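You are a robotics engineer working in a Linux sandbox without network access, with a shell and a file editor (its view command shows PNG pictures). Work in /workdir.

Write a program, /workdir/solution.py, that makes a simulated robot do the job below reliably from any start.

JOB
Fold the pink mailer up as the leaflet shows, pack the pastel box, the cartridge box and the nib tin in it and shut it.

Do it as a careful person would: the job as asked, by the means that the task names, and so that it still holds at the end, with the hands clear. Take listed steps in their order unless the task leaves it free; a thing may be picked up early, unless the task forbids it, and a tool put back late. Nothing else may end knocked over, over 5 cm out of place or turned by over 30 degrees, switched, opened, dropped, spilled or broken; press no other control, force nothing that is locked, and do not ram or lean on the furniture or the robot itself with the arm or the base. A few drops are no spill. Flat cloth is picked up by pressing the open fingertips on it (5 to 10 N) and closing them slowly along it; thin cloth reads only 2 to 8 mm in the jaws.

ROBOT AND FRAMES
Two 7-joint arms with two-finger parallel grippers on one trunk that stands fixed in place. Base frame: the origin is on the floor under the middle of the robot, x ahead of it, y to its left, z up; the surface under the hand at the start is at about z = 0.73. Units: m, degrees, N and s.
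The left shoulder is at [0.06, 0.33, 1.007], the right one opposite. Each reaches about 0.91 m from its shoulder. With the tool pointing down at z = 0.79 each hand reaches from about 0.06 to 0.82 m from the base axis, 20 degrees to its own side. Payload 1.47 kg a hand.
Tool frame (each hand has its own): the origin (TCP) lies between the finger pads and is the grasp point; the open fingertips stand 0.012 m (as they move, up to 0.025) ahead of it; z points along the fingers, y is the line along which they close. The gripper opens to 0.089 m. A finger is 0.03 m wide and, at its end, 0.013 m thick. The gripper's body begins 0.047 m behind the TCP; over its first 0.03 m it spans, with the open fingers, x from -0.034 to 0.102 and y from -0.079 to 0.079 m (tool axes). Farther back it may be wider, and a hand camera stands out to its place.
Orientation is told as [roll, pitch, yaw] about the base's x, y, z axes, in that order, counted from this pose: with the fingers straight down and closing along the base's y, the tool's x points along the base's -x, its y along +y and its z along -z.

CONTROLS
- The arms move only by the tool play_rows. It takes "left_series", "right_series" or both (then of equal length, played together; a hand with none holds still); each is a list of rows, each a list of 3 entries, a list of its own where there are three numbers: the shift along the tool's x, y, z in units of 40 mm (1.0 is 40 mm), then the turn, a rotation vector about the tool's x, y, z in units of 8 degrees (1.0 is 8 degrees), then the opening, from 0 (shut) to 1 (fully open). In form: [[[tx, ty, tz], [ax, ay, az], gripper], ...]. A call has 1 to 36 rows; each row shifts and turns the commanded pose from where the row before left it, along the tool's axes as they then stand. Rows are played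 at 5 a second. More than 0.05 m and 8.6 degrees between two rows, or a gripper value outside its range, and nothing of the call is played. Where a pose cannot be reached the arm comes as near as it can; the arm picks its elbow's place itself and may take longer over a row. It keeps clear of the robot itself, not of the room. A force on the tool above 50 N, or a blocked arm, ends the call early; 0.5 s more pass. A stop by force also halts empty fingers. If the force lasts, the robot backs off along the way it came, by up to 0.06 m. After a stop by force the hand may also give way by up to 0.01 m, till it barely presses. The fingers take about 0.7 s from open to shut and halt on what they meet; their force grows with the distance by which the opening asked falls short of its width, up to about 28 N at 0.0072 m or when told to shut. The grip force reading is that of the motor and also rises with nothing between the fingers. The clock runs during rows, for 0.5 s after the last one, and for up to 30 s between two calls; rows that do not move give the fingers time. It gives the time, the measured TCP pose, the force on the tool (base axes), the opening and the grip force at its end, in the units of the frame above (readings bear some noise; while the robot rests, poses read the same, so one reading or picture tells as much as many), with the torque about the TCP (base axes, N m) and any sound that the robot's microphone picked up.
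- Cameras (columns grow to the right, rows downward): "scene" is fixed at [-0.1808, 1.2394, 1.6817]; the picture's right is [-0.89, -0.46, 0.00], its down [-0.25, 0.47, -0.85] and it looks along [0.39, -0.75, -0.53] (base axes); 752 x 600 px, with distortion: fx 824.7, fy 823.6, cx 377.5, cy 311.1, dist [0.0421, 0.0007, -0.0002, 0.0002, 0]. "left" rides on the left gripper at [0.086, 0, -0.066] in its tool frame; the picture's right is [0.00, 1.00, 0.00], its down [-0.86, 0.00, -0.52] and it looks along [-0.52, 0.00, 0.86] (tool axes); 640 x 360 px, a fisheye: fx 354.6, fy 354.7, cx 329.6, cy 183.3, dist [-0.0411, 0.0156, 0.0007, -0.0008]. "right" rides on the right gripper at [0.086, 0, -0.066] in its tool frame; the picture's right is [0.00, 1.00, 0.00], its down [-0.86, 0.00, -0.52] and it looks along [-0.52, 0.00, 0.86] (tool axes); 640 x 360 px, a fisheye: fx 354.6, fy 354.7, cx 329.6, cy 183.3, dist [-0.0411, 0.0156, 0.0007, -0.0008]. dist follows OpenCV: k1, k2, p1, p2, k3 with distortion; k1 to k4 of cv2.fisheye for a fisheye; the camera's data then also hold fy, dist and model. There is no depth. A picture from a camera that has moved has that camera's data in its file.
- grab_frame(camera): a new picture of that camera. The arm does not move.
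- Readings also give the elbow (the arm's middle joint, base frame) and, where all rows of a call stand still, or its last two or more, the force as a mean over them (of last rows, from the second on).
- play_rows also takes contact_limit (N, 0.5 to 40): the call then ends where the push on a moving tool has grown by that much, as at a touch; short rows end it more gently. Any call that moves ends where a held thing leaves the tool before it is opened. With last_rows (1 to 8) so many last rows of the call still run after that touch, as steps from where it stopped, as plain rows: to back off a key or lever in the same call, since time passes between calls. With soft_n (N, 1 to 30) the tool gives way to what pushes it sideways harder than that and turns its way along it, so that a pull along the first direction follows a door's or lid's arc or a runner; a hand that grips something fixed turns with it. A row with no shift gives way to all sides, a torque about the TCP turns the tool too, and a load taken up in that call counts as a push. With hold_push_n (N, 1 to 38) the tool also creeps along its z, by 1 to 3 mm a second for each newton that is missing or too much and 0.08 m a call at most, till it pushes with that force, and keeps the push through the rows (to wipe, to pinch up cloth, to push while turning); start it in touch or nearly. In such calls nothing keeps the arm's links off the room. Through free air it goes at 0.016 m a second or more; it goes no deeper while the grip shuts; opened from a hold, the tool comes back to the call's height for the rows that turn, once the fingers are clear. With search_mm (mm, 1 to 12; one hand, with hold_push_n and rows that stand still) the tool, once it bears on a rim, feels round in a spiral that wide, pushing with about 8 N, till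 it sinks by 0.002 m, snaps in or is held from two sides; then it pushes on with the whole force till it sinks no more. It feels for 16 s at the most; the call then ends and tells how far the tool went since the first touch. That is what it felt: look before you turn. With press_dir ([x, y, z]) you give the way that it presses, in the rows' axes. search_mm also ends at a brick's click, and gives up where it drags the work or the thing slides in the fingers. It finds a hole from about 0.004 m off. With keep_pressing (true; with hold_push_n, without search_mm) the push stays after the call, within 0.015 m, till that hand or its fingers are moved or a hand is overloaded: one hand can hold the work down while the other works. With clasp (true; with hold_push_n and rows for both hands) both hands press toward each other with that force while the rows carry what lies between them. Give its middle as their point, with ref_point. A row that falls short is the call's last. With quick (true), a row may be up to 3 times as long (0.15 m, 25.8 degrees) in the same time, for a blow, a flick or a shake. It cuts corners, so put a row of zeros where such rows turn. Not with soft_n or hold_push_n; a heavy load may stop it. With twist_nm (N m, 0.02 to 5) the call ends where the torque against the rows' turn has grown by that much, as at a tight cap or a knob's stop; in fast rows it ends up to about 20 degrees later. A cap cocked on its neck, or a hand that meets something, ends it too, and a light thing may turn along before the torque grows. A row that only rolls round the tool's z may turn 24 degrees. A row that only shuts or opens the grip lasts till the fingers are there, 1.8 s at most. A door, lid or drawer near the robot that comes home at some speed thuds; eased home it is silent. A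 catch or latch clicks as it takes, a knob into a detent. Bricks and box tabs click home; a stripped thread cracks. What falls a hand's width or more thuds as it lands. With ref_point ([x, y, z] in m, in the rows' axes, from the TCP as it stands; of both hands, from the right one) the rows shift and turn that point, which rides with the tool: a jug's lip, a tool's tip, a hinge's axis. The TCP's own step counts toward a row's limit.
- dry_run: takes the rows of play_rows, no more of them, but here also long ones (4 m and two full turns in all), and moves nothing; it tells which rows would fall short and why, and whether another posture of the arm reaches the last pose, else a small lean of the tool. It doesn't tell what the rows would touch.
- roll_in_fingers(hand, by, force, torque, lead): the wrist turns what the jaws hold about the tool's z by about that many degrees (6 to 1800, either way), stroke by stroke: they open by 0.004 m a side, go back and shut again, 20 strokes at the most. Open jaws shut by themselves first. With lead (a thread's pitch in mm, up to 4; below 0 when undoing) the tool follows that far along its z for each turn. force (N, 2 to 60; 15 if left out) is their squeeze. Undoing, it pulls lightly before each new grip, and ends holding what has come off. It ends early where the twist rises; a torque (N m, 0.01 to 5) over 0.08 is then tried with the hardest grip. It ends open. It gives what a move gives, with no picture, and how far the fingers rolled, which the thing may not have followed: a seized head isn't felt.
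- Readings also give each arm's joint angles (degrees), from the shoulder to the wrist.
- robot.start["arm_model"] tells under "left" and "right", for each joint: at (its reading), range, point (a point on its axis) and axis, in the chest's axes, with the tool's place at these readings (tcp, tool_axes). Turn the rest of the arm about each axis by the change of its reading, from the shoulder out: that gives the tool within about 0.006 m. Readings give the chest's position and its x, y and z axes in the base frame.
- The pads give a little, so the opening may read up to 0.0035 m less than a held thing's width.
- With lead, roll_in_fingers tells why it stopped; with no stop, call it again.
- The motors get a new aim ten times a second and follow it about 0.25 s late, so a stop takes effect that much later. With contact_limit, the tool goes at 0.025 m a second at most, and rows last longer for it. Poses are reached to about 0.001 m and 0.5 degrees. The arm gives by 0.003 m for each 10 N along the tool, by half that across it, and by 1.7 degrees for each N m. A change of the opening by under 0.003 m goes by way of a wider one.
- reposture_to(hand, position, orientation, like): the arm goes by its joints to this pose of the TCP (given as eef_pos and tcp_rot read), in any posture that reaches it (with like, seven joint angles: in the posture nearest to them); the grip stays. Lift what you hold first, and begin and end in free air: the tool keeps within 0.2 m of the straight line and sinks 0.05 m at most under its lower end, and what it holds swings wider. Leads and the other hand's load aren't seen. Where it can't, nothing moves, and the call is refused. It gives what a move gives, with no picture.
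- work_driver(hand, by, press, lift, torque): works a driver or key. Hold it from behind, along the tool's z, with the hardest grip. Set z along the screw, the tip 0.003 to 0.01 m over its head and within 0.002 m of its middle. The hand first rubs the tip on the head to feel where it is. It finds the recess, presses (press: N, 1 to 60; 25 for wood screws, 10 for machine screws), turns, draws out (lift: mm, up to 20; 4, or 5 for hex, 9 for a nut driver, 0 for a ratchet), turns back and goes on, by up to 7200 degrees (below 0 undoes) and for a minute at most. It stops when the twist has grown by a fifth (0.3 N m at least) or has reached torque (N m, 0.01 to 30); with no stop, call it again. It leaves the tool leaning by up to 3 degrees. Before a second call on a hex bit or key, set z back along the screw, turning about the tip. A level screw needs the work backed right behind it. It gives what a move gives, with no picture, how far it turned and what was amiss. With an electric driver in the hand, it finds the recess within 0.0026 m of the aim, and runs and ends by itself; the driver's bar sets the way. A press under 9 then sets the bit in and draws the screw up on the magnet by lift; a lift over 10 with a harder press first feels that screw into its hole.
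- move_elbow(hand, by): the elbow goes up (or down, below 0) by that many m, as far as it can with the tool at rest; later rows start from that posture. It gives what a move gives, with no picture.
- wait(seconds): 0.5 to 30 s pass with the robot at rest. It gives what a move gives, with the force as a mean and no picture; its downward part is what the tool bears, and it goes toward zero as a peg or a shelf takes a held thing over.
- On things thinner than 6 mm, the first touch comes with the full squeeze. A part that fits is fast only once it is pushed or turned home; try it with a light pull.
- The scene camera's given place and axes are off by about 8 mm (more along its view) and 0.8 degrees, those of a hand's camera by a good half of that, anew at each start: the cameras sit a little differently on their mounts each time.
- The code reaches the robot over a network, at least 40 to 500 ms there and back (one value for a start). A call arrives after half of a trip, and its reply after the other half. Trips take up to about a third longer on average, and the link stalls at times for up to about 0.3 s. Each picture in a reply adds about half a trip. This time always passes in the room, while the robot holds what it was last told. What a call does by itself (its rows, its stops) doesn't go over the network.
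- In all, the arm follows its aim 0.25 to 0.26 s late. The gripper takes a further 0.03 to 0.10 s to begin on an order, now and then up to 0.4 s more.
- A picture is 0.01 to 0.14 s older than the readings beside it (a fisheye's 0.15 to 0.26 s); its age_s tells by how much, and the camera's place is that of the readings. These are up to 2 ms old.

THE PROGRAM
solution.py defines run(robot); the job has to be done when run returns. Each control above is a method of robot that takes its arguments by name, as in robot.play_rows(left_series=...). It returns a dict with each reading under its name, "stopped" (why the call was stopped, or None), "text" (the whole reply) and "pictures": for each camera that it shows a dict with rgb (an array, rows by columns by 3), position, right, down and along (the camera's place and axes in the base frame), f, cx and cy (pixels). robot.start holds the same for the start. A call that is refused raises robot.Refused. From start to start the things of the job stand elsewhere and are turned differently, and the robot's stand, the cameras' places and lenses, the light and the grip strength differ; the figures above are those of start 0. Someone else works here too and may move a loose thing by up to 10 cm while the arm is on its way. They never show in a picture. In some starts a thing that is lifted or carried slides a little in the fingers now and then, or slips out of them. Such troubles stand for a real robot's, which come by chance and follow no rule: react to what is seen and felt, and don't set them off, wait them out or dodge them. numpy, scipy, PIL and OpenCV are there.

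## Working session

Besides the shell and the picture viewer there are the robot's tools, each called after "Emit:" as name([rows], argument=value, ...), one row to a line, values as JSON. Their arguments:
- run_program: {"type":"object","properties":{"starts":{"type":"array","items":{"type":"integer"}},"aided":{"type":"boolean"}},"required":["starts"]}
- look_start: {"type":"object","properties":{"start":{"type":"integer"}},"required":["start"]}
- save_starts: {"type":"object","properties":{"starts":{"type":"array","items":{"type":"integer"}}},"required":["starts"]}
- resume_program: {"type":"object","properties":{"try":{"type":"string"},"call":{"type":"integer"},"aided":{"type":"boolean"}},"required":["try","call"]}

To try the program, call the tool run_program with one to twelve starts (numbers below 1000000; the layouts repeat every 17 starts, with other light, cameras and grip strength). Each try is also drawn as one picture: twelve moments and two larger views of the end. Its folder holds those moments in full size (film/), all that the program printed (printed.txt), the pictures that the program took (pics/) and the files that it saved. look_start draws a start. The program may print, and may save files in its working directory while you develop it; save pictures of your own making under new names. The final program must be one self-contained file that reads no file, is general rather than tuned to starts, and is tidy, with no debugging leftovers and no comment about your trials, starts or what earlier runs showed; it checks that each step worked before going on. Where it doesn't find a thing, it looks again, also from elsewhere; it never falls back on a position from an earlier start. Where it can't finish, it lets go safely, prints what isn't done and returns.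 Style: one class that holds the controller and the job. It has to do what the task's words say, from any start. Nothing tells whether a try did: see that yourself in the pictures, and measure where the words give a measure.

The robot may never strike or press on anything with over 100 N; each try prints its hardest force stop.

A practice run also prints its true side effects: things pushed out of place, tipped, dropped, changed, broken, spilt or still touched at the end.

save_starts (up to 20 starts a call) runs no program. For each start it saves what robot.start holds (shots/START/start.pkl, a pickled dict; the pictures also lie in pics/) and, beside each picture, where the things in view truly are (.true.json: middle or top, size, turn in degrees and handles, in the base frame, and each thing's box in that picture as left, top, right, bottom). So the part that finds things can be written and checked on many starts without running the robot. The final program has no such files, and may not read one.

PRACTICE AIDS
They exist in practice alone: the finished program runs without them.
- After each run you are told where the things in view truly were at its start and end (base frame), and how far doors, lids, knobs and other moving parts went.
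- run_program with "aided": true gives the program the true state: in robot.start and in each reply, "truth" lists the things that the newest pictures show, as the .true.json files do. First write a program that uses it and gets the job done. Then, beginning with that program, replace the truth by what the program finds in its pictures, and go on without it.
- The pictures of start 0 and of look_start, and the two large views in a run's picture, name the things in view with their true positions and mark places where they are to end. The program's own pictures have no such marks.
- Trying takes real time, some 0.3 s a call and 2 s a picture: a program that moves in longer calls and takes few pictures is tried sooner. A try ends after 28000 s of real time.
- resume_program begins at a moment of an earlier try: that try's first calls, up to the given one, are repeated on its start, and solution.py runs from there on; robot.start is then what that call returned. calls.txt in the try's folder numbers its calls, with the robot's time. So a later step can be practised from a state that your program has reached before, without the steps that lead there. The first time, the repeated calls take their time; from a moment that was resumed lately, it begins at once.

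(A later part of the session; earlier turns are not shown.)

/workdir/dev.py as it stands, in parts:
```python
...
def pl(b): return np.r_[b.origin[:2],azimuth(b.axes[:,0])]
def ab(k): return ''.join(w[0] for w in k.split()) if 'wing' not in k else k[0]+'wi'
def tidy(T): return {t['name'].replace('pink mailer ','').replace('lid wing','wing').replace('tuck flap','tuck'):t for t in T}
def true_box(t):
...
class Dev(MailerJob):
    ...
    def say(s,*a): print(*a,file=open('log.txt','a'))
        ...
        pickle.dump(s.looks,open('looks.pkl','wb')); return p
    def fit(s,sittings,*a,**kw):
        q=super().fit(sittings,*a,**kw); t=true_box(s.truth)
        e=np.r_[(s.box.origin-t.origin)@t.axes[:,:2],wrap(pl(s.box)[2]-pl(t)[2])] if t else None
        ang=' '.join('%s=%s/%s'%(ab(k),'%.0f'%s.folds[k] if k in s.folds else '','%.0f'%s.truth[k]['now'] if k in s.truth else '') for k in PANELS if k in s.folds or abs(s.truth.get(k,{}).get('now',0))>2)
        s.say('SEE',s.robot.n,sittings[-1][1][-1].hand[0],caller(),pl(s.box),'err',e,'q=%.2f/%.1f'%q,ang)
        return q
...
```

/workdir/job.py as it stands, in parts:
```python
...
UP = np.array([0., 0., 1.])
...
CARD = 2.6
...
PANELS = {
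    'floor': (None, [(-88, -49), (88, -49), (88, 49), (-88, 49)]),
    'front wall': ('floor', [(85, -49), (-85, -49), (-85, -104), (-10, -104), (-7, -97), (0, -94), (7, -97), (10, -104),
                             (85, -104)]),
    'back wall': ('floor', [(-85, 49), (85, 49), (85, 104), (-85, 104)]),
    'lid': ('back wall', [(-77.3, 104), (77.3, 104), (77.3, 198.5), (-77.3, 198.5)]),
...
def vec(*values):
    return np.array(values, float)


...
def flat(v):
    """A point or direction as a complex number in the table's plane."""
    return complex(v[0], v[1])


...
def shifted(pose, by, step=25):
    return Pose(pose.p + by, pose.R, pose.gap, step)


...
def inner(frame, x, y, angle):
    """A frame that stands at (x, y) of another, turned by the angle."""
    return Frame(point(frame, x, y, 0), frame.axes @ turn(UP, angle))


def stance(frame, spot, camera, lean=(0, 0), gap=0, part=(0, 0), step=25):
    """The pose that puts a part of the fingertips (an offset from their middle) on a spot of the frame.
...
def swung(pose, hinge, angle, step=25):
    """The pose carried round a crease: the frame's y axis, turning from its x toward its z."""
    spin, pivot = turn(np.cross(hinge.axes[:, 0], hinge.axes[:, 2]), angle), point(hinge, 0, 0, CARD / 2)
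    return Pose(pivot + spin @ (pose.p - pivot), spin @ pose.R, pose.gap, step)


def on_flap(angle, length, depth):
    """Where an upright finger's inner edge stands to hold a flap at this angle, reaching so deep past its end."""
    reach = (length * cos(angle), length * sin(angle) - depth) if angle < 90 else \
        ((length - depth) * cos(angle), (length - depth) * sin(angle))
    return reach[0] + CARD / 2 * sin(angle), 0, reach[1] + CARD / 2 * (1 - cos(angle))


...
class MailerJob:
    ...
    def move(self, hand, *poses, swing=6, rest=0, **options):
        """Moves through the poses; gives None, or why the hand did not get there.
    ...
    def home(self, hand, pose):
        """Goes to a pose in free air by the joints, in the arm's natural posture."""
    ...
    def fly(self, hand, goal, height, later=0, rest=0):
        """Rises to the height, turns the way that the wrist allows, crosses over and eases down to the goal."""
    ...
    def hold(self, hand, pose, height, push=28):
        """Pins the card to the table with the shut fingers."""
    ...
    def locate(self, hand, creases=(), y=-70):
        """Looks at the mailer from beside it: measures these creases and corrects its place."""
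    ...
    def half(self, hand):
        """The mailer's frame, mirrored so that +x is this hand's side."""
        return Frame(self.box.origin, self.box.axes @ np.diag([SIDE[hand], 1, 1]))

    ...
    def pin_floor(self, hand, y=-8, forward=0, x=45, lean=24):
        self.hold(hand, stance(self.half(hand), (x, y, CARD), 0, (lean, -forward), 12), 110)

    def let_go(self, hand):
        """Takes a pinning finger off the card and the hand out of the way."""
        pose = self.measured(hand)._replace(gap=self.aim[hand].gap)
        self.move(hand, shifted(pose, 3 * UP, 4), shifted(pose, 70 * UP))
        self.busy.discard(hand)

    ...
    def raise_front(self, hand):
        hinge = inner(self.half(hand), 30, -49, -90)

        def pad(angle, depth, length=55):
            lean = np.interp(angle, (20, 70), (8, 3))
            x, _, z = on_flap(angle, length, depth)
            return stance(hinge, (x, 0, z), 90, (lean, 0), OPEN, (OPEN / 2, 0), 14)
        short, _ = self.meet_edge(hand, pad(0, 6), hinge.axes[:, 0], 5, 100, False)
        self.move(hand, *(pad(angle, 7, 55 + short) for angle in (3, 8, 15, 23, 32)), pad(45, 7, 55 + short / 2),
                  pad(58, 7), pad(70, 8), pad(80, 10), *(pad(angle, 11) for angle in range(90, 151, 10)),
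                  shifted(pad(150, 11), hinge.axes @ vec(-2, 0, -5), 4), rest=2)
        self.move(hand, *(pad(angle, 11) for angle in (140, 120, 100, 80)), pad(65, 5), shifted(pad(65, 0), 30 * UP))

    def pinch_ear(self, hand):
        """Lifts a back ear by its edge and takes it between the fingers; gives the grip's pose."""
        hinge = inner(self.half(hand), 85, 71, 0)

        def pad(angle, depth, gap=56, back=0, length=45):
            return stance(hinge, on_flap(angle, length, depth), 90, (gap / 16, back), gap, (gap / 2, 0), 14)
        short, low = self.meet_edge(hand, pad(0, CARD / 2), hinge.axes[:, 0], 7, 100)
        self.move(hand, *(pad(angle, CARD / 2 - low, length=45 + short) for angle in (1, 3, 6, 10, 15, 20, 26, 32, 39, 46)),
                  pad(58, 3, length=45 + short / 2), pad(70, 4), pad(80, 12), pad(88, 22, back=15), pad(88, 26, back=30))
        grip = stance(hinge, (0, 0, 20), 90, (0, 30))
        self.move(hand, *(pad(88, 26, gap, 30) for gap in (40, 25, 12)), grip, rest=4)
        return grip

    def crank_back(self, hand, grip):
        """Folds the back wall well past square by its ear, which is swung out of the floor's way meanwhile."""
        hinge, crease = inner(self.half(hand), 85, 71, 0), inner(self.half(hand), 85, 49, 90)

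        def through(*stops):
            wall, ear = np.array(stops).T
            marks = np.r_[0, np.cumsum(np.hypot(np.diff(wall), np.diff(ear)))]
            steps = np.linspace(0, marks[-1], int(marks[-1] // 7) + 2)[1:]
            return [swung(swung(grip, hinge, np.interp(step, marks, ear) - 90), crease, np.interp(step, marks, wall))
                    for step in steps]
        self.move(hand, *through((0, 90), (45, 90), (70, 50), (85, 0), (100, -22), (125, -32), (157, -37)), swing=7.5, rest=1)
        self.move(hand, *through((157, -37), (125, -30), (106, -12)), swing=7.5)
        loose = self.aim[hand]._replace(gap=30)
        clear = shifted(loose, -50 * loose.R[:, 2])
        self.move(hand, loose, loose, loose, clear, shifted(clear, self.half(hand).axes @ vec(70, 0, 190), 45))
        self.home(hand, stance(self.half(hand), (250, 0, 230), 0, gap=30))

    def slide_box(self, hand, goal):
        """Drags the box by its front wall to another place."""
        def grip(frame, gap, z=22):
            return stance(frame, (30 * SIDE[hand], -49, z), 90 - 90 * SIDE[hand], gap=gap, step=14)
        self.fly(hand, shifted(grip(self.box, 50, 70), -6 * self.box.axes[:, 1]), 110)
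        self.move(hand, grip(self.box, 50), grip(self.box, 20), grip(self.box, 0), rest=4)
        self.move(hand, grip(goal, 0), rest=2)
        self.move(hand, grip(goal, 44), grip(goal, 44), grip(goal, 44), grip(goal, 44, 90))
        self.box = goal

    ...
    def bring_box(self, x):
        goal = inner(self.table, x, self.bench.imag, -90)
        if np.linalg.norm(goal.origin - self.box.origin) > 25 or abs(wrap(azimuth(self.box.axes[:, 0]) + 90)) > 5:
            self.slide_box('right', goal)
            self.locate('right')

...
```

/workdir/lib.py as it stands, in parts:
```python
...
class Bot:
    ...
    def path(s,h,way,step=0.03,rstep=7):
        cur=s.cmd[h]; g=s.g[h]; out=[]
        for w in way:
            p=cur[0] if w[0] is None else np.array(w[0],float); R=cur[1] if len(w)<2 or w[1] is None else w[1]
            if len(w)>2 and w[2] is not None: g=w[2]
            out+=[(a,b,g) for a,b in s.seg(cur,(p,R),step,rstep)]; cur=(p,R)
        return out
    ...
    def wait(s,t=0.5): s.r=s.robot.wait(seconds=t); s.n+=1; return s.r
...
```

```bash
cd /workdir; cp job.py job_v2.py; python3 - <<'E'
import re
s=open('job.py').read()
old=s[s.index("                  pad(58, 7), pad(70, 8), pad(80, 10), *(pad(angle, 11) for angle in range(90, 151, 10))"):s.index("    def pinch_ear")]
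new='''                  pad(58, 7), pad(70, 8), pad(80, 10), *(pad(angle, 11) for angle in (90, 100, 110, 120, 130, 140, 150, 158, 165)),
                  shifted(pad(165, 11), hinge.axes @ vec(-1, 0, -5), 4), rest=2)
        self.peek('front deep')
        self.move(hand, *(pad(angle, 11) for angle in (150, 135, 120, 105, 90)), pad(78, 5), shifted(pad(72, 0), 30 * UP))

'''
s=s.replace(old,new)
old=s[s.index("    def crank_back"):s.index("    def slide_box")]
new='''    def crank_back(self, hand, *stops):
        """Turns the back wall by its pinched ear, through these angles of the wall and the ear."""
        hinge, crease = inner(self.half(hand), 85, 71, 0), inner(self.half(hand), 85, 49, 90)
        grip = stance(hinge, (0, 0, 20), 90, (0, 30))
        wall, ear = np.array(stops).T
        marks = np.r_[0, np.cumsum(np.hypot(np.diff(wall), np.diff(ear)))]
        self.move(hand, *(swung(swung(grip, hinge, np.interp(mark, marks, ear) - 90), crease, np.interp(mark, marks, wall))
                          for mark in np.linspace(0, marks[-1], int(marks[-1] // 7) + 2)[1:]), swing=7.5, rest=1)

    def crease_back(self, hand):
        """Presses the back wall, which the other hand holds over the floor, nearly flat."""
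        crease = inner(self.half(hand), 20, 49, 90)

        def finger(angle, step=6):
            return stance(crease, on_flap(angle, 55, 10), -90, (10, -10), 0, (-12, 0), step)
        self.fly(hand, shifted(finger(125), 25 * UP), 160)
        self.move(hand, *(finger(angle) for angle in (125, 135, 145, 155, 165)), shifted(finger(165), -5 * UP, 4), rest=2)
        self.peek('back deep')
        self.move(hand, *(finger(angle) for angle in (155, 140, 125)), shifted(finger(125), self.half(hand).axes @ vec(20, 20, 60)),
                  shifted(finger(125), self.half(hand).axes @ vec(200, 0, 120), 45))

    def release_ear(self, hand):
        loose = self.aim[hand]._replace(gap=30)
        clear = shifted(loose, -50 * loose.R[:, 2])
        self.move(hand, loose, loose, loose, clear, shifted(clear, self.half(hand).axes @ vec(70, 0, 190), 45))
        self.home(hand, stance(self.half(hand), (250, 0, 230), 0, gap=30))

'''
s=s.replace(old,new)
s=s.replace('''        self.move(hand, *(pad(88, 26, gap, 30) for gap in (40, 25, 12)), grip, rest=4)
        return grip
''','''        self.move(hand, *(pad(88, 26, gap, 30) for gap in (40, 25, 12)), grip, rest=4)
''')
open('job.py','w').write(s)
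d=open('dev.py').read()
d=d.replace("    def fit(s,sittings",'''    def peek(s,tag,cams=('scene',)):
        t={}
        for c in cams: t.update(tidy(s.robot.grab_frame(camera=c).get('truth',[])))
        b=true_box(t); m=t.get('pink mailer',{})
        for k,pan in (('back wall','lid'),):
            if k not in t and pan in t and b: v=(1000*vec(*t[pan]['pivot'])-b.origin)@b.axes; t[k]={'now':np.degrees(np.arctan2(v[2]-1.3,v[1]-49))}
        l='PEEK %d %s %s tilt %s '%(s.robot.n,tag,b and pl(b),m.get('tilt'))+' '.join('%s=%.0f'%(ab(k),t[k]['now']) for k in PANELS if abs(t.get(k,{}).get('now',0))>2)
        s.say(l); print(l)
    def fit(s,sittings''')
open('dev.py','w').write(d)
E
cat > solution.py <<'E'
import sys; sys.path.insert(0,'/workdir')
from dev import *
def run(robot):
    s=Dev(robot)
    s.locate('right')
    s.pin_floor('left', 25, -5)
    s.locate('right')
    s.raise_front('right'); s.peek('front')
    s.folds.update({'left front ear':-30,'right front ear':-30})
    s.locate('right',['front wall'])
    s.let_go('left')
    s.locate('left')
    s.bring_box(min(s.bench.real, s.edge + 160))
    s.pin_floor('left', 25, -5)
    s.locate('right')
    s.pinch_ear('right')
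    s.let_go('left')
    s.mark('pinched')
    s.hold('left', stance(s.half('left'), (172, 0, CARD), 0, (12, 0)), 110)
    s.crank_back('right',(0, 90), (45, 90), (70, 50), (85, 0), (100, -22), (125, -32), (157, -37)); s.peek('cranked')
    s.mark('cranked')
    s.let_go('left'); s.peek('free')
    s.crease_back('left'); s.peek('off')
    s.crank_back('right',(157, -37), (125, -30), (100, -12)); s.peek('returned')
    s.release_ear('right'); s.peek('released')
    s.folds.update({'back wall': 86, 'lid': 0, 'right back ear': 0,'left back ear':-10})
    s.locate('right', ['back wall'])
    s.locate('left')
    s.mark('walls')
E
cat runs/112_start0/solution.py
```

```text
import sys; sys.path.insert(0,'/workdir')
from dev import *
def run(robot):
    Dev(robot).go()
```

Emit:
resume_program(try="112_start0", call=64, aided=true)

```text
start 0: the program ran to its end; ended at 308 s after 70 calls; force stops 0; side effects: none; picture: runs/113_start0/film.png
truly, at the start (base frame, m): pink mailer middle [0.336, -0.126, 0.731], turned -103.0 degrees; pastel box middle [0.499, 0.161, 0.739], turned -111.0 degrees; pink mailer inside top [0.34, -0.126, 0.733], turned -103.0 degrees; cartridge box middle [0.599, 0.105, 0.738], turned -114.0 degrees; nib tin middle [0.302, 0.188, 0.738], turned -58.0 degrees; pink mailer tuck flap middle [0.553, -0.175, 0.731], turned to -0.0 degrees (shut 90.0, open 0.0); pink mailer lid middle [0.484, -0.159, 0.731], turned to -0.0 degrees (shut 90.0, open 0.0); pink mailer right lid wing middle [0.463, -0.254, 0.731], turned to 0.0 degrees (shut 90.0, open 0.0); pink mailer left lid wing middle [0.506, -0.065, 0.731], turned to 0.0 degrees (shut 90.0, open 0.0); pink mailer back wall middle [0.411, -0.143, 0.731], turned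 to -0.0 degrees (shut 90.0, open 0.0); mailer leaflet middle [0.752, -0.064, 0.863], turned -92.0 degrees; pink mailer right back ear middle [0.386, -0.246, 0.731], turned to 0.0 degrees (shut 90.0, open 0.0); pink mailer left back ear middle [0.433, -0.039, 0.731], turned to 0.0 degrees (shut 90.0, open 0.0); teal art marker cap middle [0.42, 0.289, 0.74], turned 82.0 degrees; yellow art marker cap middle [0.328, 0.286, 0.74], turned 102.0 degrees; pink mailer right outer wall middle [0.31, -0.239, 0.731], turned to -0.0 degrees (shut 90.0, open 0.0)
truly, at the end (base frame, m): pink mailer middle [0.361, -0.047, 0.731], turned -67.0 degrees; pastel box middle [0.518, 0.267, 0.739], turned 90.0 degrees; pink mailer inside top [0.365, -0.045, 0.733], turned -67.0 degrees; cartridge box middle [0.631, 0.23, 0.738], turned 90.0 degrees; nib tin middle [0.53, 0.363, 0.738], turned -90.0 degrees; pink mailer tuck flap middle [0.408, -0.027, 0.905], turned to -0.0 degrees (shut 90.0, open 0.0); pink mailer left lid wing middle [0.37, 0.062, 0.834], turned to 0.2 degrees (shut 90.0, open 0.0); pink mailer right lid wing middle [0.445, -0.116, 0.834], turned to 0.3 degrees (shut 90.0, open 0.0); pink mailer right front ear middle [0.341, -0.166, 0.756], turned to -34.9 degrees (shut 90.0, open 0.0); pink mailer left front ear middle [0.262, 0.023, 0.756], turned to -35.0 degrees (shut 90.0, open 0.0); pink mailer lid middle [0.408, -0.027, 0.834], turned to 0.9 degrees (shut 90.0, open 0.0); pink mailer front wall middle [0.313, -0.067, 0.758], turned to 83.0 degrees (shut 90.0, open 0.0); pink mailer left wall top middle [0.304, 0.089, 0.732], turned to 0.3 degrees (shut 90.0, open 0.0); pink mailer left outer wall middle [0.316, 0.061, 0.732], turned to 0.8 degrees (shut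 90.0, open 0.0); pink mailer left inner wall middle [0.293, 0.117, 0.733], turned to 0.2 degrees (shut 90.0, open 0.0); pink mailer right back ear middle [0.445, -0.126, 0.758], turned to 6.5 degrees (shut 90.0, open 0.0)
truly, parts that move: pink mailer tuck flap turns from 90 (shut) to 0 (open) degrees: -0 at the start, -0 to -0 on the way, -0 at the end; pink mailer lid turns from 90 (shut) to 0 (open) degrees: -0 at the start, -0.1 to 1.2 on the way, 0.9 at the end; pink mailer right lid wing turns from 90 (shut) to 0 (open) degrees: 0 at the start, 0 to 0.3 on the way, 0.3 at the end; pink mailer left lid wing turns from 90 (shut) to 0 (open) degrees: 0 at the start, 0 to 0.2 on the way, 0.2 at the end; pink mailer back wall turns from 90 (shut) to 0 (open) degrees: -0 at the start, -0 to 148.9 on the way, 99.5 at the end; pink mailer right back ear turns from 90 (shut) to 0 (open) degrees: 0 at the start, -44.4 to 90.3 on the way, 6.5 at the end; pink mailer left back ear turns from 90 (shut) to 0 (open) degrees: 0 at the start, -38.9 to 0.3 on the way, -20.7 at the end; pink mailer right outer wall turns from 90 (shut) to 0 (open) degrees: -0 at the start, -0 to 9.5 on the way, 1 at the end
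restored 1.7 1
PEEK 78 front deep [329.8 -45.  -89. ] tilt 0 fw=159 rfe=-72 lfe=-72
PEEK 80 front [329.8 -45.  -88.9] tilt 0 fw=84 rfe=-35 lfe=-35
PEEK 116 cranked [389.4 -23.  -91.4] tilt 3 rbe=-38 row=3 lfe=-35 lbe=-15 low=-10 lwt=3 liw=5
PEEK 119 free [384.4 -22.  -88.3] tilt 9 rfe=-37 rbe=-44 row=9 lbe=-26
PEEK 122 back deep [373.8 -25.7 -83.4] tilt 0 fw=84 bw=149 rfe=-35 rbe=-35 lbe=-39
PEEK 124 off [375.  -26.  -84.2] tilt 3 fw=84 bw=149 rfe=-35 rbe=-38 row=3
PEEK 126 returned [361.6 -45.4 -67.5] tilt 4 fw=83 bw=100 rfe=-35 rbe=9
PEEK 129 released [361. -47. -67.] tilt 0 bw=89 lbe=-21
```

```bash
cd /workdir; cut -c1-200 runs/113_start0/log.txt | sed -e 's/ el=[0-9]*//' | grep -v "hold:"
```

```text
  65 r t=158 fly:377 tip=[140.2 -70.4 197.3] err=[ 0.3 -0.3 -0. ] F=[-0.1 -0.3  0. ] gap=89.0 q=[-127, 46, 168, 158, -9, 67, 173] oF=[0.1 0.1 0.1]
SEE 66 r  [327.1 -43.8 -90.4] err [-0.   0.  -0.1] q=0.99/0.2 
  71 r t=170 fly:377 tip=[140.4 -70.5 197.9] err=[ 0.4 -0.5  0.6] F=[0.2 0.  0. ] gap=89.0 q=[-128, 48, 167, 159, -10, 68, 172] oF=[-0.3 -0.5 26.8]
SEE 72 r  [327.  -44.1 -90.4] err [ 0.  -0.3  0.1] q=0.98/0.2 
  73 r t=174 fly:377<meet_edge:854 tip=[ 28.4 -69.2  19.8] err=[-1.6 -1.2 -0.4] F=[-0.7  0.4 -0.1] gap=89.0 q=[-105, 1, 157, 162, -26, 16, 167] oF=[-0.5 -1.3 26.8]
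  74 r t=176 meet_edge:855<raise_front:885 tip=[ 29.8 -68.8  -0.8] err=[-0.5 -0.6 -0. ] F=[-0.1 -0.4 -0.2] gap=89.0 q=[-94, -5, 147, 162, -22, 10, 165] oF=[-0.4 -0.8 26.9]
  75 r t=178 meet_edge:856<raise_front:885 tip=[ 29.8 -57.8  -1.8] err=[-0.4 -0.6 -1. ] F=[ 0.1 -2.5  0.1] gap=89.0 q=[-89, -6, 142, 161, -15, 10, 158] oF=[-0.4 -0.7 26.7]
  76 r t=180 meet_edge:863<raise_front:885 tip=[ 29.8 -57.6  -1.8] err=[-0.4 -1.8 -1. ] F=[-0.2 -4.3  0.4] gap=89.0 q=[-89, -6, 142, 161, -15, 10, 158] oF=[-0.6 -0.4 26.4]
  77 r t=185 raise_front:886 tip=[28.1 37.2 18.6] err=[-1.9 -1.   7.2] F=[  4.5 -10.   21.7] gap=89.1 q=[-99, -14, 142, 145, 18, 24, 117] oF=[ 0.4  0.6 25.5]
PEEK 78 front deep [329.8 -45.  -89. ] tilt 0 fw=159 rfe=-72 lfe=-72
  79 r t=188 raise_front:890 tip=[ 29.5 -23.4  86. ] err=[-0.5 -0.6  0.4] F=[ 0.1 -0.5  0.8] gap=88.8 q=[-88, 13, 134, 153, -20, 35, 153] oF=[-0.6 -1.  25.8]
PEEK 80 front [329.8 -45.  -88.9] tilt 0 fw=84 rfe=-35 lfe=-35
  81 r t=192 fly:377 tip=[136.6 -72.4 199.9] err=[-3.3 -2.3  2.7] F=[ 0.3 -0.3  0.1] gap=88.8 q=[-123, 49, 163, 158, -13, 70, 176] oF=[ 1.1  0.  25.1]
SEE 82 r  [329.2 -45.1 -88.9] err [ 0.1 -0.6  0. ] q=0.97/0.2 fw=82/84 rfe=-35/ lfe=-34/-35
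!  83 left let_go:872 stopped in row 6 (left hand): the held thing left the tool; the commanded pose is now the measured one
  83 l t=194 let_go:872 tip=[-44.4  25.2  10. ] err=[0. 0. 0.] F=[0.5 1.4 1.5] gap=12.8 q=[-13, 23, 54, 146, 23, 10, 104] oF=[-0.1  0.1 -0.2]
  84 r t=195 let_go:872 tip=[137.7 -75.4 197.1] err=[ 0.6  0.3 -0.1] F=[ 0.5 -0.  -0.1] gap=88.8 q=[-123, 49, 162, 159, -14, 69, 175] oF=[-0.1  1.3  2. ]
  85 l t=197 let_go:872 tip=[-45.5  28.3  75.5] err=[-1.3  1.5 -2.7] F=[-0.4  1.3 -0.5] gap=12.8 q=[-29, 7, 70, 144, 36, 25, 98] oF=[-0.1  0.6 -0.4]
  86 l t=200 fly:377 tip=[-138.9  -70.6  197.9] err=[ 1.1 -0.5  0.8] F=[-0.1 -0.4  0.1] gap=88.4 q=[-1, -44, 45, 148, 32, 70, 148] oF=[-0.2 -0.   0. ]
SEE 87 l  [328.6 -45.  -88.8] err [-0.  -0.4  0.1] q=0.99/0.2 fw=82/83 rfe=-33/-35 lfe=-35/-35
  88 r t=204 fly:377<slide_box:935 tip=[ 30.  -55.7  70.5] err=[ 0.  -0.7  0.5] F=[-0.  -0.6 -0.1] gap=50.0 q=[-102, 13, 150, 156, -11, 36, 146] oF=[-0.3 -0.4  0.3]
  89 r t=207 slide_box:936<bring_box:1128 tip=[ 28.8 -48.3  22. ] err=[-1.2  0.7  0.2] F=[ 0.1 -0.3  2.2] gap=2.8 q=[-98, 1, 146, 156, -2, 25, 139] oF=[ 0.2  0.  -0.2]
  90 r t=209 slide_box:937<bring_box:1128 tip=[ 7.6 14.7 22.5] err=[-1.7  0.4  0.7] F=[-0.2  0.2 -0. ] gap=2.8 q=[-103, -9, 149, 144, 10, 28, 127] oF=[0.1 0.1 0.1]
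  91 r t=212 slide_box:938<bring_box:1128 tip=[10.7 14.7 89.4] err=[ 1.4  0.5 -0.7] F=[-0.  -0.2 -0.3] gap=44.2 q=[-100, 3, 144, 143, -3, 40, 136] oF=[1.  0.4 0.4]
  92 r t=215 fly:377<bring_box:1129 tip=[139.7 -73.6 194.3] err=[-0.3 -3.6 -2.9] F=[ 0.4 -0.1  0.1] gap=88.6 q=[-119, 34, 154, 150, -16, 62, 172] oF=[ 0.2 -0.1  0.1]
SEE 93 r bring_box:1129 [391.6 -22.5 -89.8] err [ 0.  -0.6  0. ] q=0.98/0.2 fw=82/84 rfe=-35/-35 lfe=-33/-35
  98 r t=226 fly:377 tip=[139.7 -72.1 194.6] err=[-0.3 -2.1 -2.6] F=[ 0.  -0.1 -0.1] gap=88.6 q=[-118, 34, 154, 150, -16, 62, 172] oF=[-1.4 -0.9 28.6]
SEE 99 r  [391.6 -22.6 -89.8] err [ 0.3 -0.4  0.1] q=0.98/0.2 fw=82/84 rfe=-35/ lfe=-34/-35
  100 r t=231 fly:377<meet_edge:854 tip=[110.1  68.8  20.9] err=[ 0.  -2.3  0.4] F=[ 0.8 -0.4 -0.3] gap=56.4 q=[-105, -23, 132, 133, 37, 35, -3] oF=[-0.7  0.2 27.1]
  101 r t=234 meet_edge:855<pinch_ear:898 tip=[110.5  71.2   1.9] err=[0.3 0.4 2.3] F=[ 0.1 -1.7  6.4] gap=57.2 q=[-108, -27, 135, 132, 42, 34, -6] oF=[-1.2 -0.6 28.2]
  102 r t=236 meet_edge:856<pinch_ear:898 tip=[101.3  72.3   2.1] err=[2.  1.5 2.5] F=[ 3.  -0.3  5.2] gap=57.2 q=[-107, -28, 135, 131, 42, 34, -5] oF=[-1.1 -0.4 28.4]
  103 r t=237 meet_edge:863<pinch_ear:898 tip=[100.3  72.5   1.9] err=[3.1 1.7 1.6] F=[ 6.6 -0.4  4.6] gap=58.1 q=[-107, -28, 135, 131, 42, 34, -4] oF=[-1.  -0.  28.4]
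  104 r t=239 meet_edge:863<pinch_ear:898 tip=[100.4  72.5   2. ] err=[3.5 1.7 1.4] F=[6.6 0.7 4. ] gap=58.1 q=[-107, -28, 135, 131, 42, 34, -4] oF=[-1.5 -0.4 28.4]
  105 r t=244 pinch_ear:899 tip=[60.2 70.7 22.8] err=[ 0.2 -0.8  0.9] F=[ 0.4  1.1 -0.8] gap=56.7 q=[-126, -45, 142, 95, 38, 82, 0] oF=[-2.4 -2.9 30.1]
  106 r t=246 pinch_ear:902 tip=[84.5 70.3 21.7] err=[-0.6 -0.5  1.8] F=[ 2.3 -1.3  2.3] gap=2.9 q=[-125, -46, 140, 96, 36, 83, 0] oF=[-1.1 -0.6 28.4]
!  107 left let_go:872 stopped in row 7 (left hand): the held thing left the tool; the commanded pose is now the measured one
  107 l t=248 let_go:872 tip=[-46.6  28.3  11.3] err=[0. 0. 0.] F=[-0.1  0.4 -0.4] gap=11.7 q=[-24, 32, 54, 138, -5, 16, 119] oF=[0.5 0.2 1.3]
  108 r t=249 let_go:872 tip=[84.4 71.  21.6] err=[-0.6  0.2  1.7] F=[0.  1.3 4.1] gap=2.9 q=[-125, -46, 140, 96, 36, 83, 0] oF=[-0.3 -0.1 -0.4]
  109 l t=251 let_go:872 tip=[-46.3  27.2  77.1] err=[-1.  -1.5 -0.9] F=[-0.5 -0.5  0.8] gap=11.7 q=[-39, 23, 71, 138, 2, 25, 117] oF=[-0.9 -0.2  4.1]
MARK pinched call 110 t 252.0 wall 88
  115 r t=268 crank_back:910 tip=[102.9  34.5  22.3] err=[3.1 1.2 2.6] F=[-1.1  3.2  2. ] gap=7.7 q=[-148, -41, 144, 145, -71, -68, -74] oF=[-0.1 -1.1 24.1]
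PEEK 116 cranked [389.4 -23.  -91.4] tilt 3 rbe=-38 row=3 lfe=-35 lbe=-15 low=-10 lwt=3 liw=5
MARK cranked call 117 t 270.4 wall 112
  118 l t=273 let_go:872 tip=[-172.3   -1.6   74.5] err=[-0.3 -1.8 -0.7] F=[-0.4  0.   0.3] gap=0.0 q=[-17, -9, 43, 151, 30, 33, 90] oF=[-3.2  2.5  8.7]
PEEK 119 free [384.4 -22.  -88.3] tilt 9 rfe=-37 rbe=-44 row=9 lbe=-26
  120 l t=277 fly:377<crease_back:919 tip=[-20.   35.8  60.6] err=[-0.2 -0.2 -1.2] F=[-0.3  0.4  0.8] gap=0.0 q=[-16, 32, 56, 120, -17, 45, 138] oF=[-2.1  1.6  7.6]
  121 l t=281 crease_back:920 tip=[-20.1  17.8  12.2] err=[-0.2  0.1  5.1] F=[-1.4  0.3 10.9] gap=0.0 q=[-12, 36, 51, 124, -22, 37, 142] oF=[-3.3 -0.8  4. ]
PEEK 122 back deep [373.8 -25.7 -83.4] tilt 0 fw=84 bw=149 rfe=-35 rbe=-35 lbe=-39
  123 l t=285 crease_back:922 tip=[-222.8   31.9  157.3] err=[-3.  -4.2  0.5] F=[ 1.4 -0.9  0.3] gap=0.0 q=[-94, 19, 110, 133, -6, 60, 112] oF=[ 1.7 -1.3  7.1]
PEEK 124 off [375.  -26.  -84.2] tilt 3 fw=84 bw=149 rfe=-35 rbe=-38 row=3
  125 r t=289 crank_back:910 tip=[103.5  49.3  23.6] err=[0.4 0.4 0.2] F=[-0.4 -0.2  0. ] gap=2.9 q=[-160, -59, 149, 112, -94, -85, 0] oF=[-0.2 -0.2  0.7]
PEEK 126 returned [361.6 -45.4 -67.5] tilt 4 fw=83 bw=100 rfe=-35 rbe=9
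  127 r t=293 release_ear:928 tip=[218.   52.6 240.7] err=[ 2.6 -0.9  1.2] F=[-0.5 -0.3 -0.4] gap=29.9 q=[-174, -32, 148, 106, -120, -95, 22] oF=[-0.2  0.4  0.7]
  128 r t=297 release_ear:929 tip=[249.5  -0.7 229.7] err=[-0.5 -0.8 -0.3] F=[-0.3  0.3  1.1] gap=29.9 q=[8, -27, 2, 140, 1, 67, 99] oF=[ 0.5 -1.1  0.9]
PEEK 129 released [361. -47. -67.] tilt 0 bw=89 lbe=-21
  130 r t=301 fly:377 tip=[140.  -72.1 199.5] err=[-0.  -2.1  2.2] F=[-0.4 -0.2  0. ] gap=88.9 q=[9, -33, 21, 149, 13, 63, 146] oF=[-0.1  0.1  0.1]
SEE 131 r  [360.6 -47.2 -67. ] err [ 0.5 -0.7  0.1] q=0.89/0.3 fw=67/83 bw=89/ l=-1/1 rfe=-29/-35 rbe=4/6 lfe=-28/ lbe=-22/-21
  132 l t=306 fly:377 tip=[-140.4  -70.2  197.9] err=[-0.4 -0.3  0.7] F=[-0.1 -0.  -0.1] gap=88.8 q=[-41, 71, 120, 141, -55, 92, -106] oF=[ 0.1 -0.   0.1]
SEE 133 l  [360.9 -46.8 -67.3] err [ 0.3 -0.3 -0.1] q=0.93/0.2 fw=81/83 bw=88/ l=1/1 rfe=-33/-35 rbe=7/6 lfe=-35/-35 lbe=-22/
MARK walls call 134 t 308.1 wall 150
```

```bash
cd /workdir; ls runs/113_start0/pics | grep png | tr '\n' ' '; python3 - <<'E'
import cv2,glob,numpy as np
fs=sorted(glob.glob('/workdir/runs/113_start0/pics/*scene.png'))[1:]
ims=[cv2.resize(cv2.imread(f)[170:400,300:600],None,fx=1.6,fy=1.6,interpolation=cv2.INTER_CUBIC) for f in fs]
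while len(ims)%4: ims.append(ims[0]*0)
cv2.imwrite('/workdir/v/b.png',np.vstack([np.hstack(ims[i:i+4]) for i in range(0,len(ims),4)]))
E
```

```text
088_right.png 095_right.png 102_scene.png 104_scene.png 106_right.png 112_left.png 119_right.png 126_right.png 146_scene.png 149_scene.png 152_scene.png 154_scene.png 156_scene.png 159_scene.png 161_right.png 163_left.png 
```

View /workdir/v/b.png

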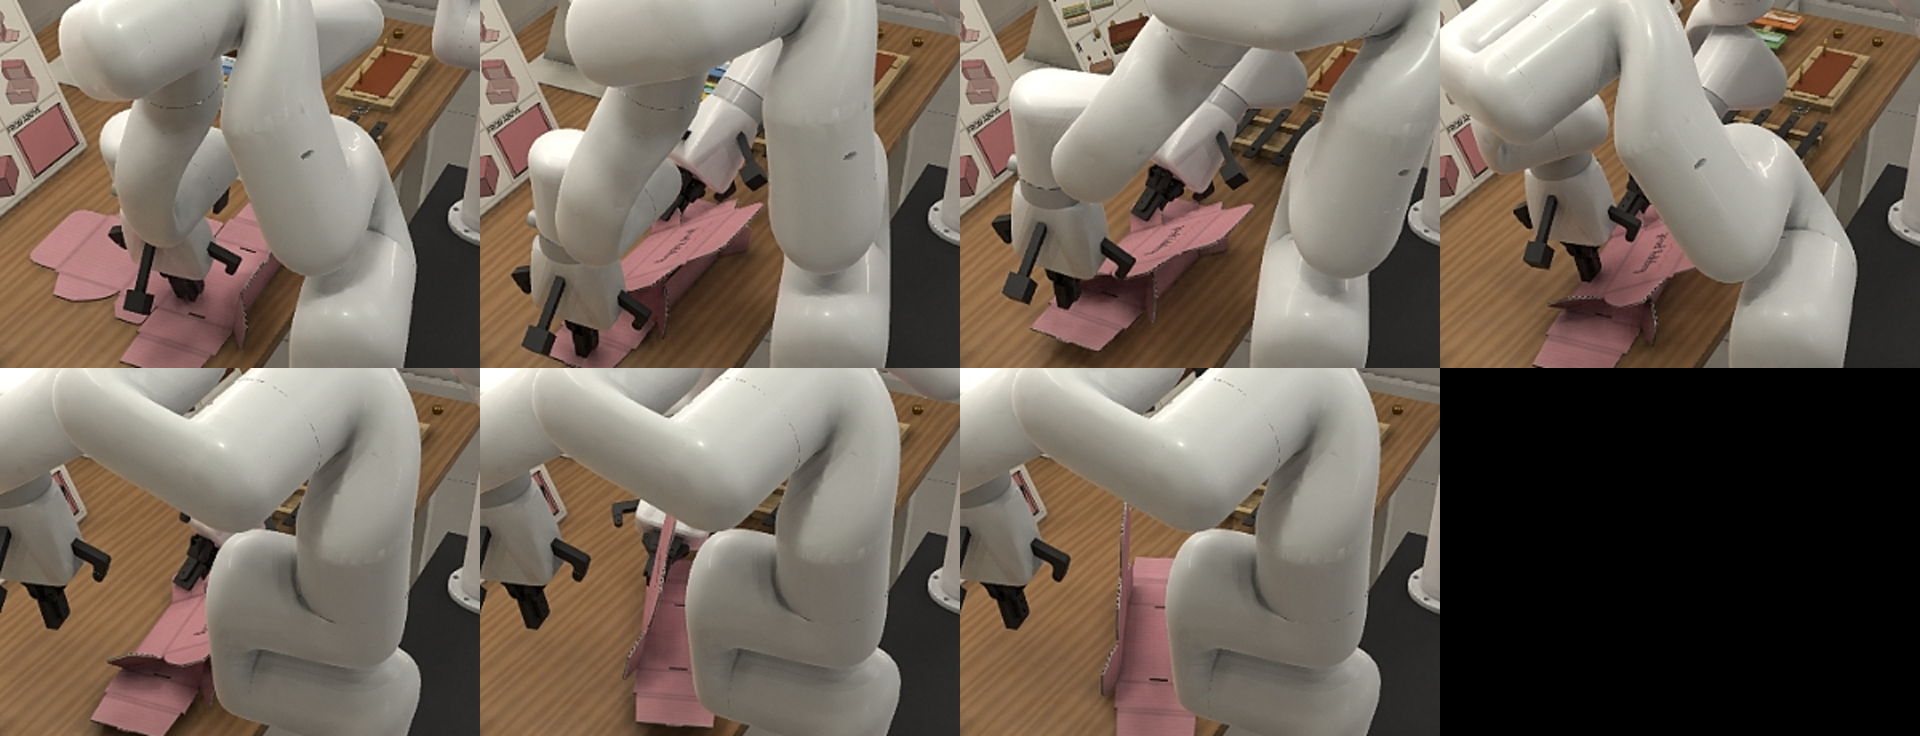

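```bash
cd /workdir; cat > solution.py <<'E'
import sys; sys.path.insert(0,'/workdir')
from dev import *
def run(robot):
    s=Dev(robot)
    s.reply=s.robot.wait(seconds=20)
    s.crank_back('right',(157, -37), (125, -30), (100, -12),(92,-5)); s.peek('returned')
    s.release_ear('right'); s.peek('released')
    s.folds.update({'back wall': 86, 'lid': 0, 'right back ear': 0,'left back ear':-10})
    s.locate('right', ['back wall'])
    s.reply=s.robot.wait(seconds=20)
    s.let_go('left')
    s.locate('left')
    s.peek('later')
    s.mark('walls')
E
```

```text
(no output)
```

Emit:
resume_program(try="113_start0", call=117, aided=true)

```text
start 0: the program ran to its end; ended at 335 s after 14 calls; force stops 0; side effects: none; picture: runs/114_start0/film.png
truly, at the start (base frame, m): pink mailer middle [0.336, -0.126, 0.731], turned -103.0 degrees; pastel box middle [0.499, 0.161, 0.739], turned -111.0 degrees; pink mailer inside top [0.34, -0.126, 0.733], turned -103.0 degrees; cartridge box middle [0.599, 0.105, 0.738], turned -114.0 degrees; nib tin middle [0.302, 0.188, 0.738], turned -58.0 degrees; pink mailer tuck flap middle [0.553, -0.175, 0.731], turned to -0.0 degrees (shut 90.0, open 0.0); pink mailer lid middle [0.484, -0.159, 0.731], turned to -0.0 degrees (shut 90.0, open 0.0); pink mailer right lid wing middle [0.463, -0.254, 0.731], turned to 0.0 degrees (shut 90.0, open 0.0); pink mailer left lid wing middle [0.506, -0.065, 0.731], turned to 0.0 degrees (shut 90.0, open 0.0); pink mailer back wall middle [0.411, -0.143, 0.731], turned to -0.0 degrees (shut 90.0, open 0.0); mailer leaflet middle [0.752, -0.064, 0.863], turned -92.0 degrees; pink mailer right back ear middle [0.386, -0.246, 0.731], turned to 0.0 degrees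 (shut 90.0, open 0.0); pink mailer left back ear middle [0.433, -0.039, 0.731], turned to 0.0 degrees (shut 90.0, open 0.0); teal art marker cap middle [0.42, 0.289, 0.74], turned 82.0 degrees; yellow art marker cap middle [0.328, 0.286, 0.74], turned 102.0 degrees; pink mailer right outer wall middle [0.31, -0.239, 0.731], turned to -0.0 degrees (shut 90.0, open 0.0)
truly, at the end (base frame, m): pink mailer middle [0.393, -0.025, 0.731], turned -90.0 degrees; pastel box middle [0.518, 0.267, 0.739], turned 90.0 degrees; pink mailer inside top [0.397, -0.025, 0.733], turned -90.0 degrees; cartridge box middle [0.631, 0.23, 0.738], turned 90.0 degrees; nib tin middle [0.53, 0.363, 0.738], turned -90.0 degrees; pink mailer right lid wing middle [0.444, -0.122, 0.834], turned to 0.3 degrees (shut 90.0, open 0.0); pink mailer left lid wing middle [0.445, 0.071, 0.834], turned to 0.2 degrees (shut 90.0, open 0.0); pink mailer left front ear middle [0.33, 0.077, 0.756], turned to -34.9 degrees (shut 90.0, open 0.0); pink mailer right front ear middle [0.328, -0.127, 0.756], turned to -34.9 degrees (shut 90.0, open 0.0); pink mailer tuck flap middle [0.446, -0.026, 0.905], turned to -0.0 degrees (shut 90.0, open 0.0); pink mailer lid middle [0.445, -0.026, 0.834], turned to 1.1 degrees (shut 90.0, open 0.0); pink mailer left wall top middle [0.394, 0.122, 0.732], turned to -0.2 degrees (shut 90.0, open 0.0); pink mailer left outer wall middle [0.394, 0.091, 0.732], turned to 0.0 degrees (shut 90.0, open 0.0); pink mailer right wall top middle [0.392, -0.172, 0.732], turned to 0.2 degrees (shut 90.0, open 0.0); pink mailer right outer wall middle [0.392, -0.141, 0.732], turned to 0.5 degrees (shut 90.0, open 0.0); pink mailer left inner wall middle [0.394, 0.152, 0.732],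 turned to 0.2 degrees (shut 90.0, open 0.0)
truly, parts that move: pink mailer tuck flap turns from 90 (shut) to 0 (open) degrees: -0 at the start, -0 to -0 on the way, -0 at the end; pink mailer lid turns from 90 (shut) to 0 (open) degrees: -0 at the start, -0.1 to 1.1 on the way, 1.1 at the end; pink mailer right lid wing turns from 90 (shut) to 0 (open) degrees: 0 at the start, 0 to 0.3 on the way, 0.3 at the end; pink mailer left lid wing turns from 90 (shut) to 0 (open) degrees: 0 at the start, 0 to 0.2 on the way, 0.2 at the end; pink mailer back wall turns from 90 (shut) to 0 (open) degrees: -0 at the start, -0 to 88.1 on the way, 88.1 at the end; pink mailer right back ear turns from 90 (shut) to 0 (open) degrees: 0 at the start, -38.7 to 90.4 on the way, -6.2 at the end; pink mailer left back ear turns from 90 (shut) to 0 (open) degrees: 0 at the start, -36.1 to 0.3 on the way, -18 at the end; pink mailer right outer wall turns from 90 (shut) to 0 (open) degrees: -0 at the start, -0 to 3.2 on the way, 0.5 at the end
restored 2.4 1
PEEK 120 returned [393.2 -23.8 -90.3] tilt 2 rfe=-35 rbe=-6 lfe=-35 lbe=-18 low=-12 lwt=4 liw=6
PEEK 123 released [393.  -24.6 -90.8] tilt 0 fw=83 bw=88 lfe=-35 lbe=-18
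PEEK 130 later [393.3 -25.2 -90.2] tilt 0 bw=88 rfe=-35 lfe=-35
```

```bash
cd /workdir; cut -c1-200 runs/114_start0/log.txt | sed -e 's/ el=[0-9]*//' | grep -v "hold:"
```

```text
  119 r t=293 crank_back:910 tip=[106.3  51.1  24.1] err=[2.5 1.3 1.3] F=[ 1.1 -1.2 -0.5] gap=2.7 q=[-160, -59, 149, 114, -92, -85, 8] oF=[-0.9 -2.8 28. ]
PEEK 120 returned [393.2 -23.8 -90.3] tilt 2 rfe=-35 rbe=-6 lfe=-35 lbe=-18 low=-12 lwt=4 liw=6
  121 r t=297 release_ear:928 tip=[219.2  53.  239.2] err=[2.6 0.1 1.2] F=[0.  1.2 0.8] gap=30.2 q=[-174, -32, 146, 108, -118, -95, 30] oF=[-0.4 -3.5 27.2]
  122 r t=303 release_ear:929 tip=[250.3   0.4 229.6] err=[ 0.4  0.4 -0.4] F=[0.3 0.4 0.2] gap=30.2 q=[8, -26, 2, 139, 1, 67, 99] oF=[-0.5 -3.3 27.5]
PEEK 123 released [393.  -24.6 -90.8] tilt 0 fw=83 bw=88 lfe=-35 lbe=-18
  124 r t=306 fly:377 tip=[140.9 -69.7 197.3] err=[0.9 0.3 0.2] F=[-0.5 -0.2 -0. ] gap=88.4 q=[9, -32, 21, 149, 13, 62, 146] oF=[-0.8 -3.2 27.3]
SEE 125 r  [393.  -24.9 -90.4] err [0.3 0.1 0.4] q=0.97/0.2 fw=79/83 bw=88/88 l=1/ rfe=-35/ rbe=-8/ lfe=-33/-35 lbe=-19/-18
  127 l t=330 let_go:872 tip=[-170.2   -9.5   72.7] err=[ 2.5 -5.6 -2.5] F=[ 0.2 -0.5  0.2] gap=0.2 q=[-17, -10, 44, 152, 32, 32, 91] oF=[-0.6 -0.9  0.2]
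  128 l t=332 fly:377 tip=[-138.7  -73.9  193.6] err=[ 1.3 -3.9 -3.6] F=[-0.1 -0.5  0.1] gap=88.8 q=[-16, -38, 50, 144, 31, 66, 138] oF=[-0.1 -0.2  0.1]
SEE 129 l  [392.7 -25.6 -90.3] err [ 0.3 -0.7 -0. ] q=0.98/0.2 fw=82/ bw=87/ l=0/1 rfe=-34/-35 rbe=-6/ lfe=-35/-35 lbe=-21/
PEEK 130 later [393.3 -25.2 -90.2] tilt 0 bw=88 rfe=-35 lfe=-35
MARK walls call 131 t 335.1 wall 56
```

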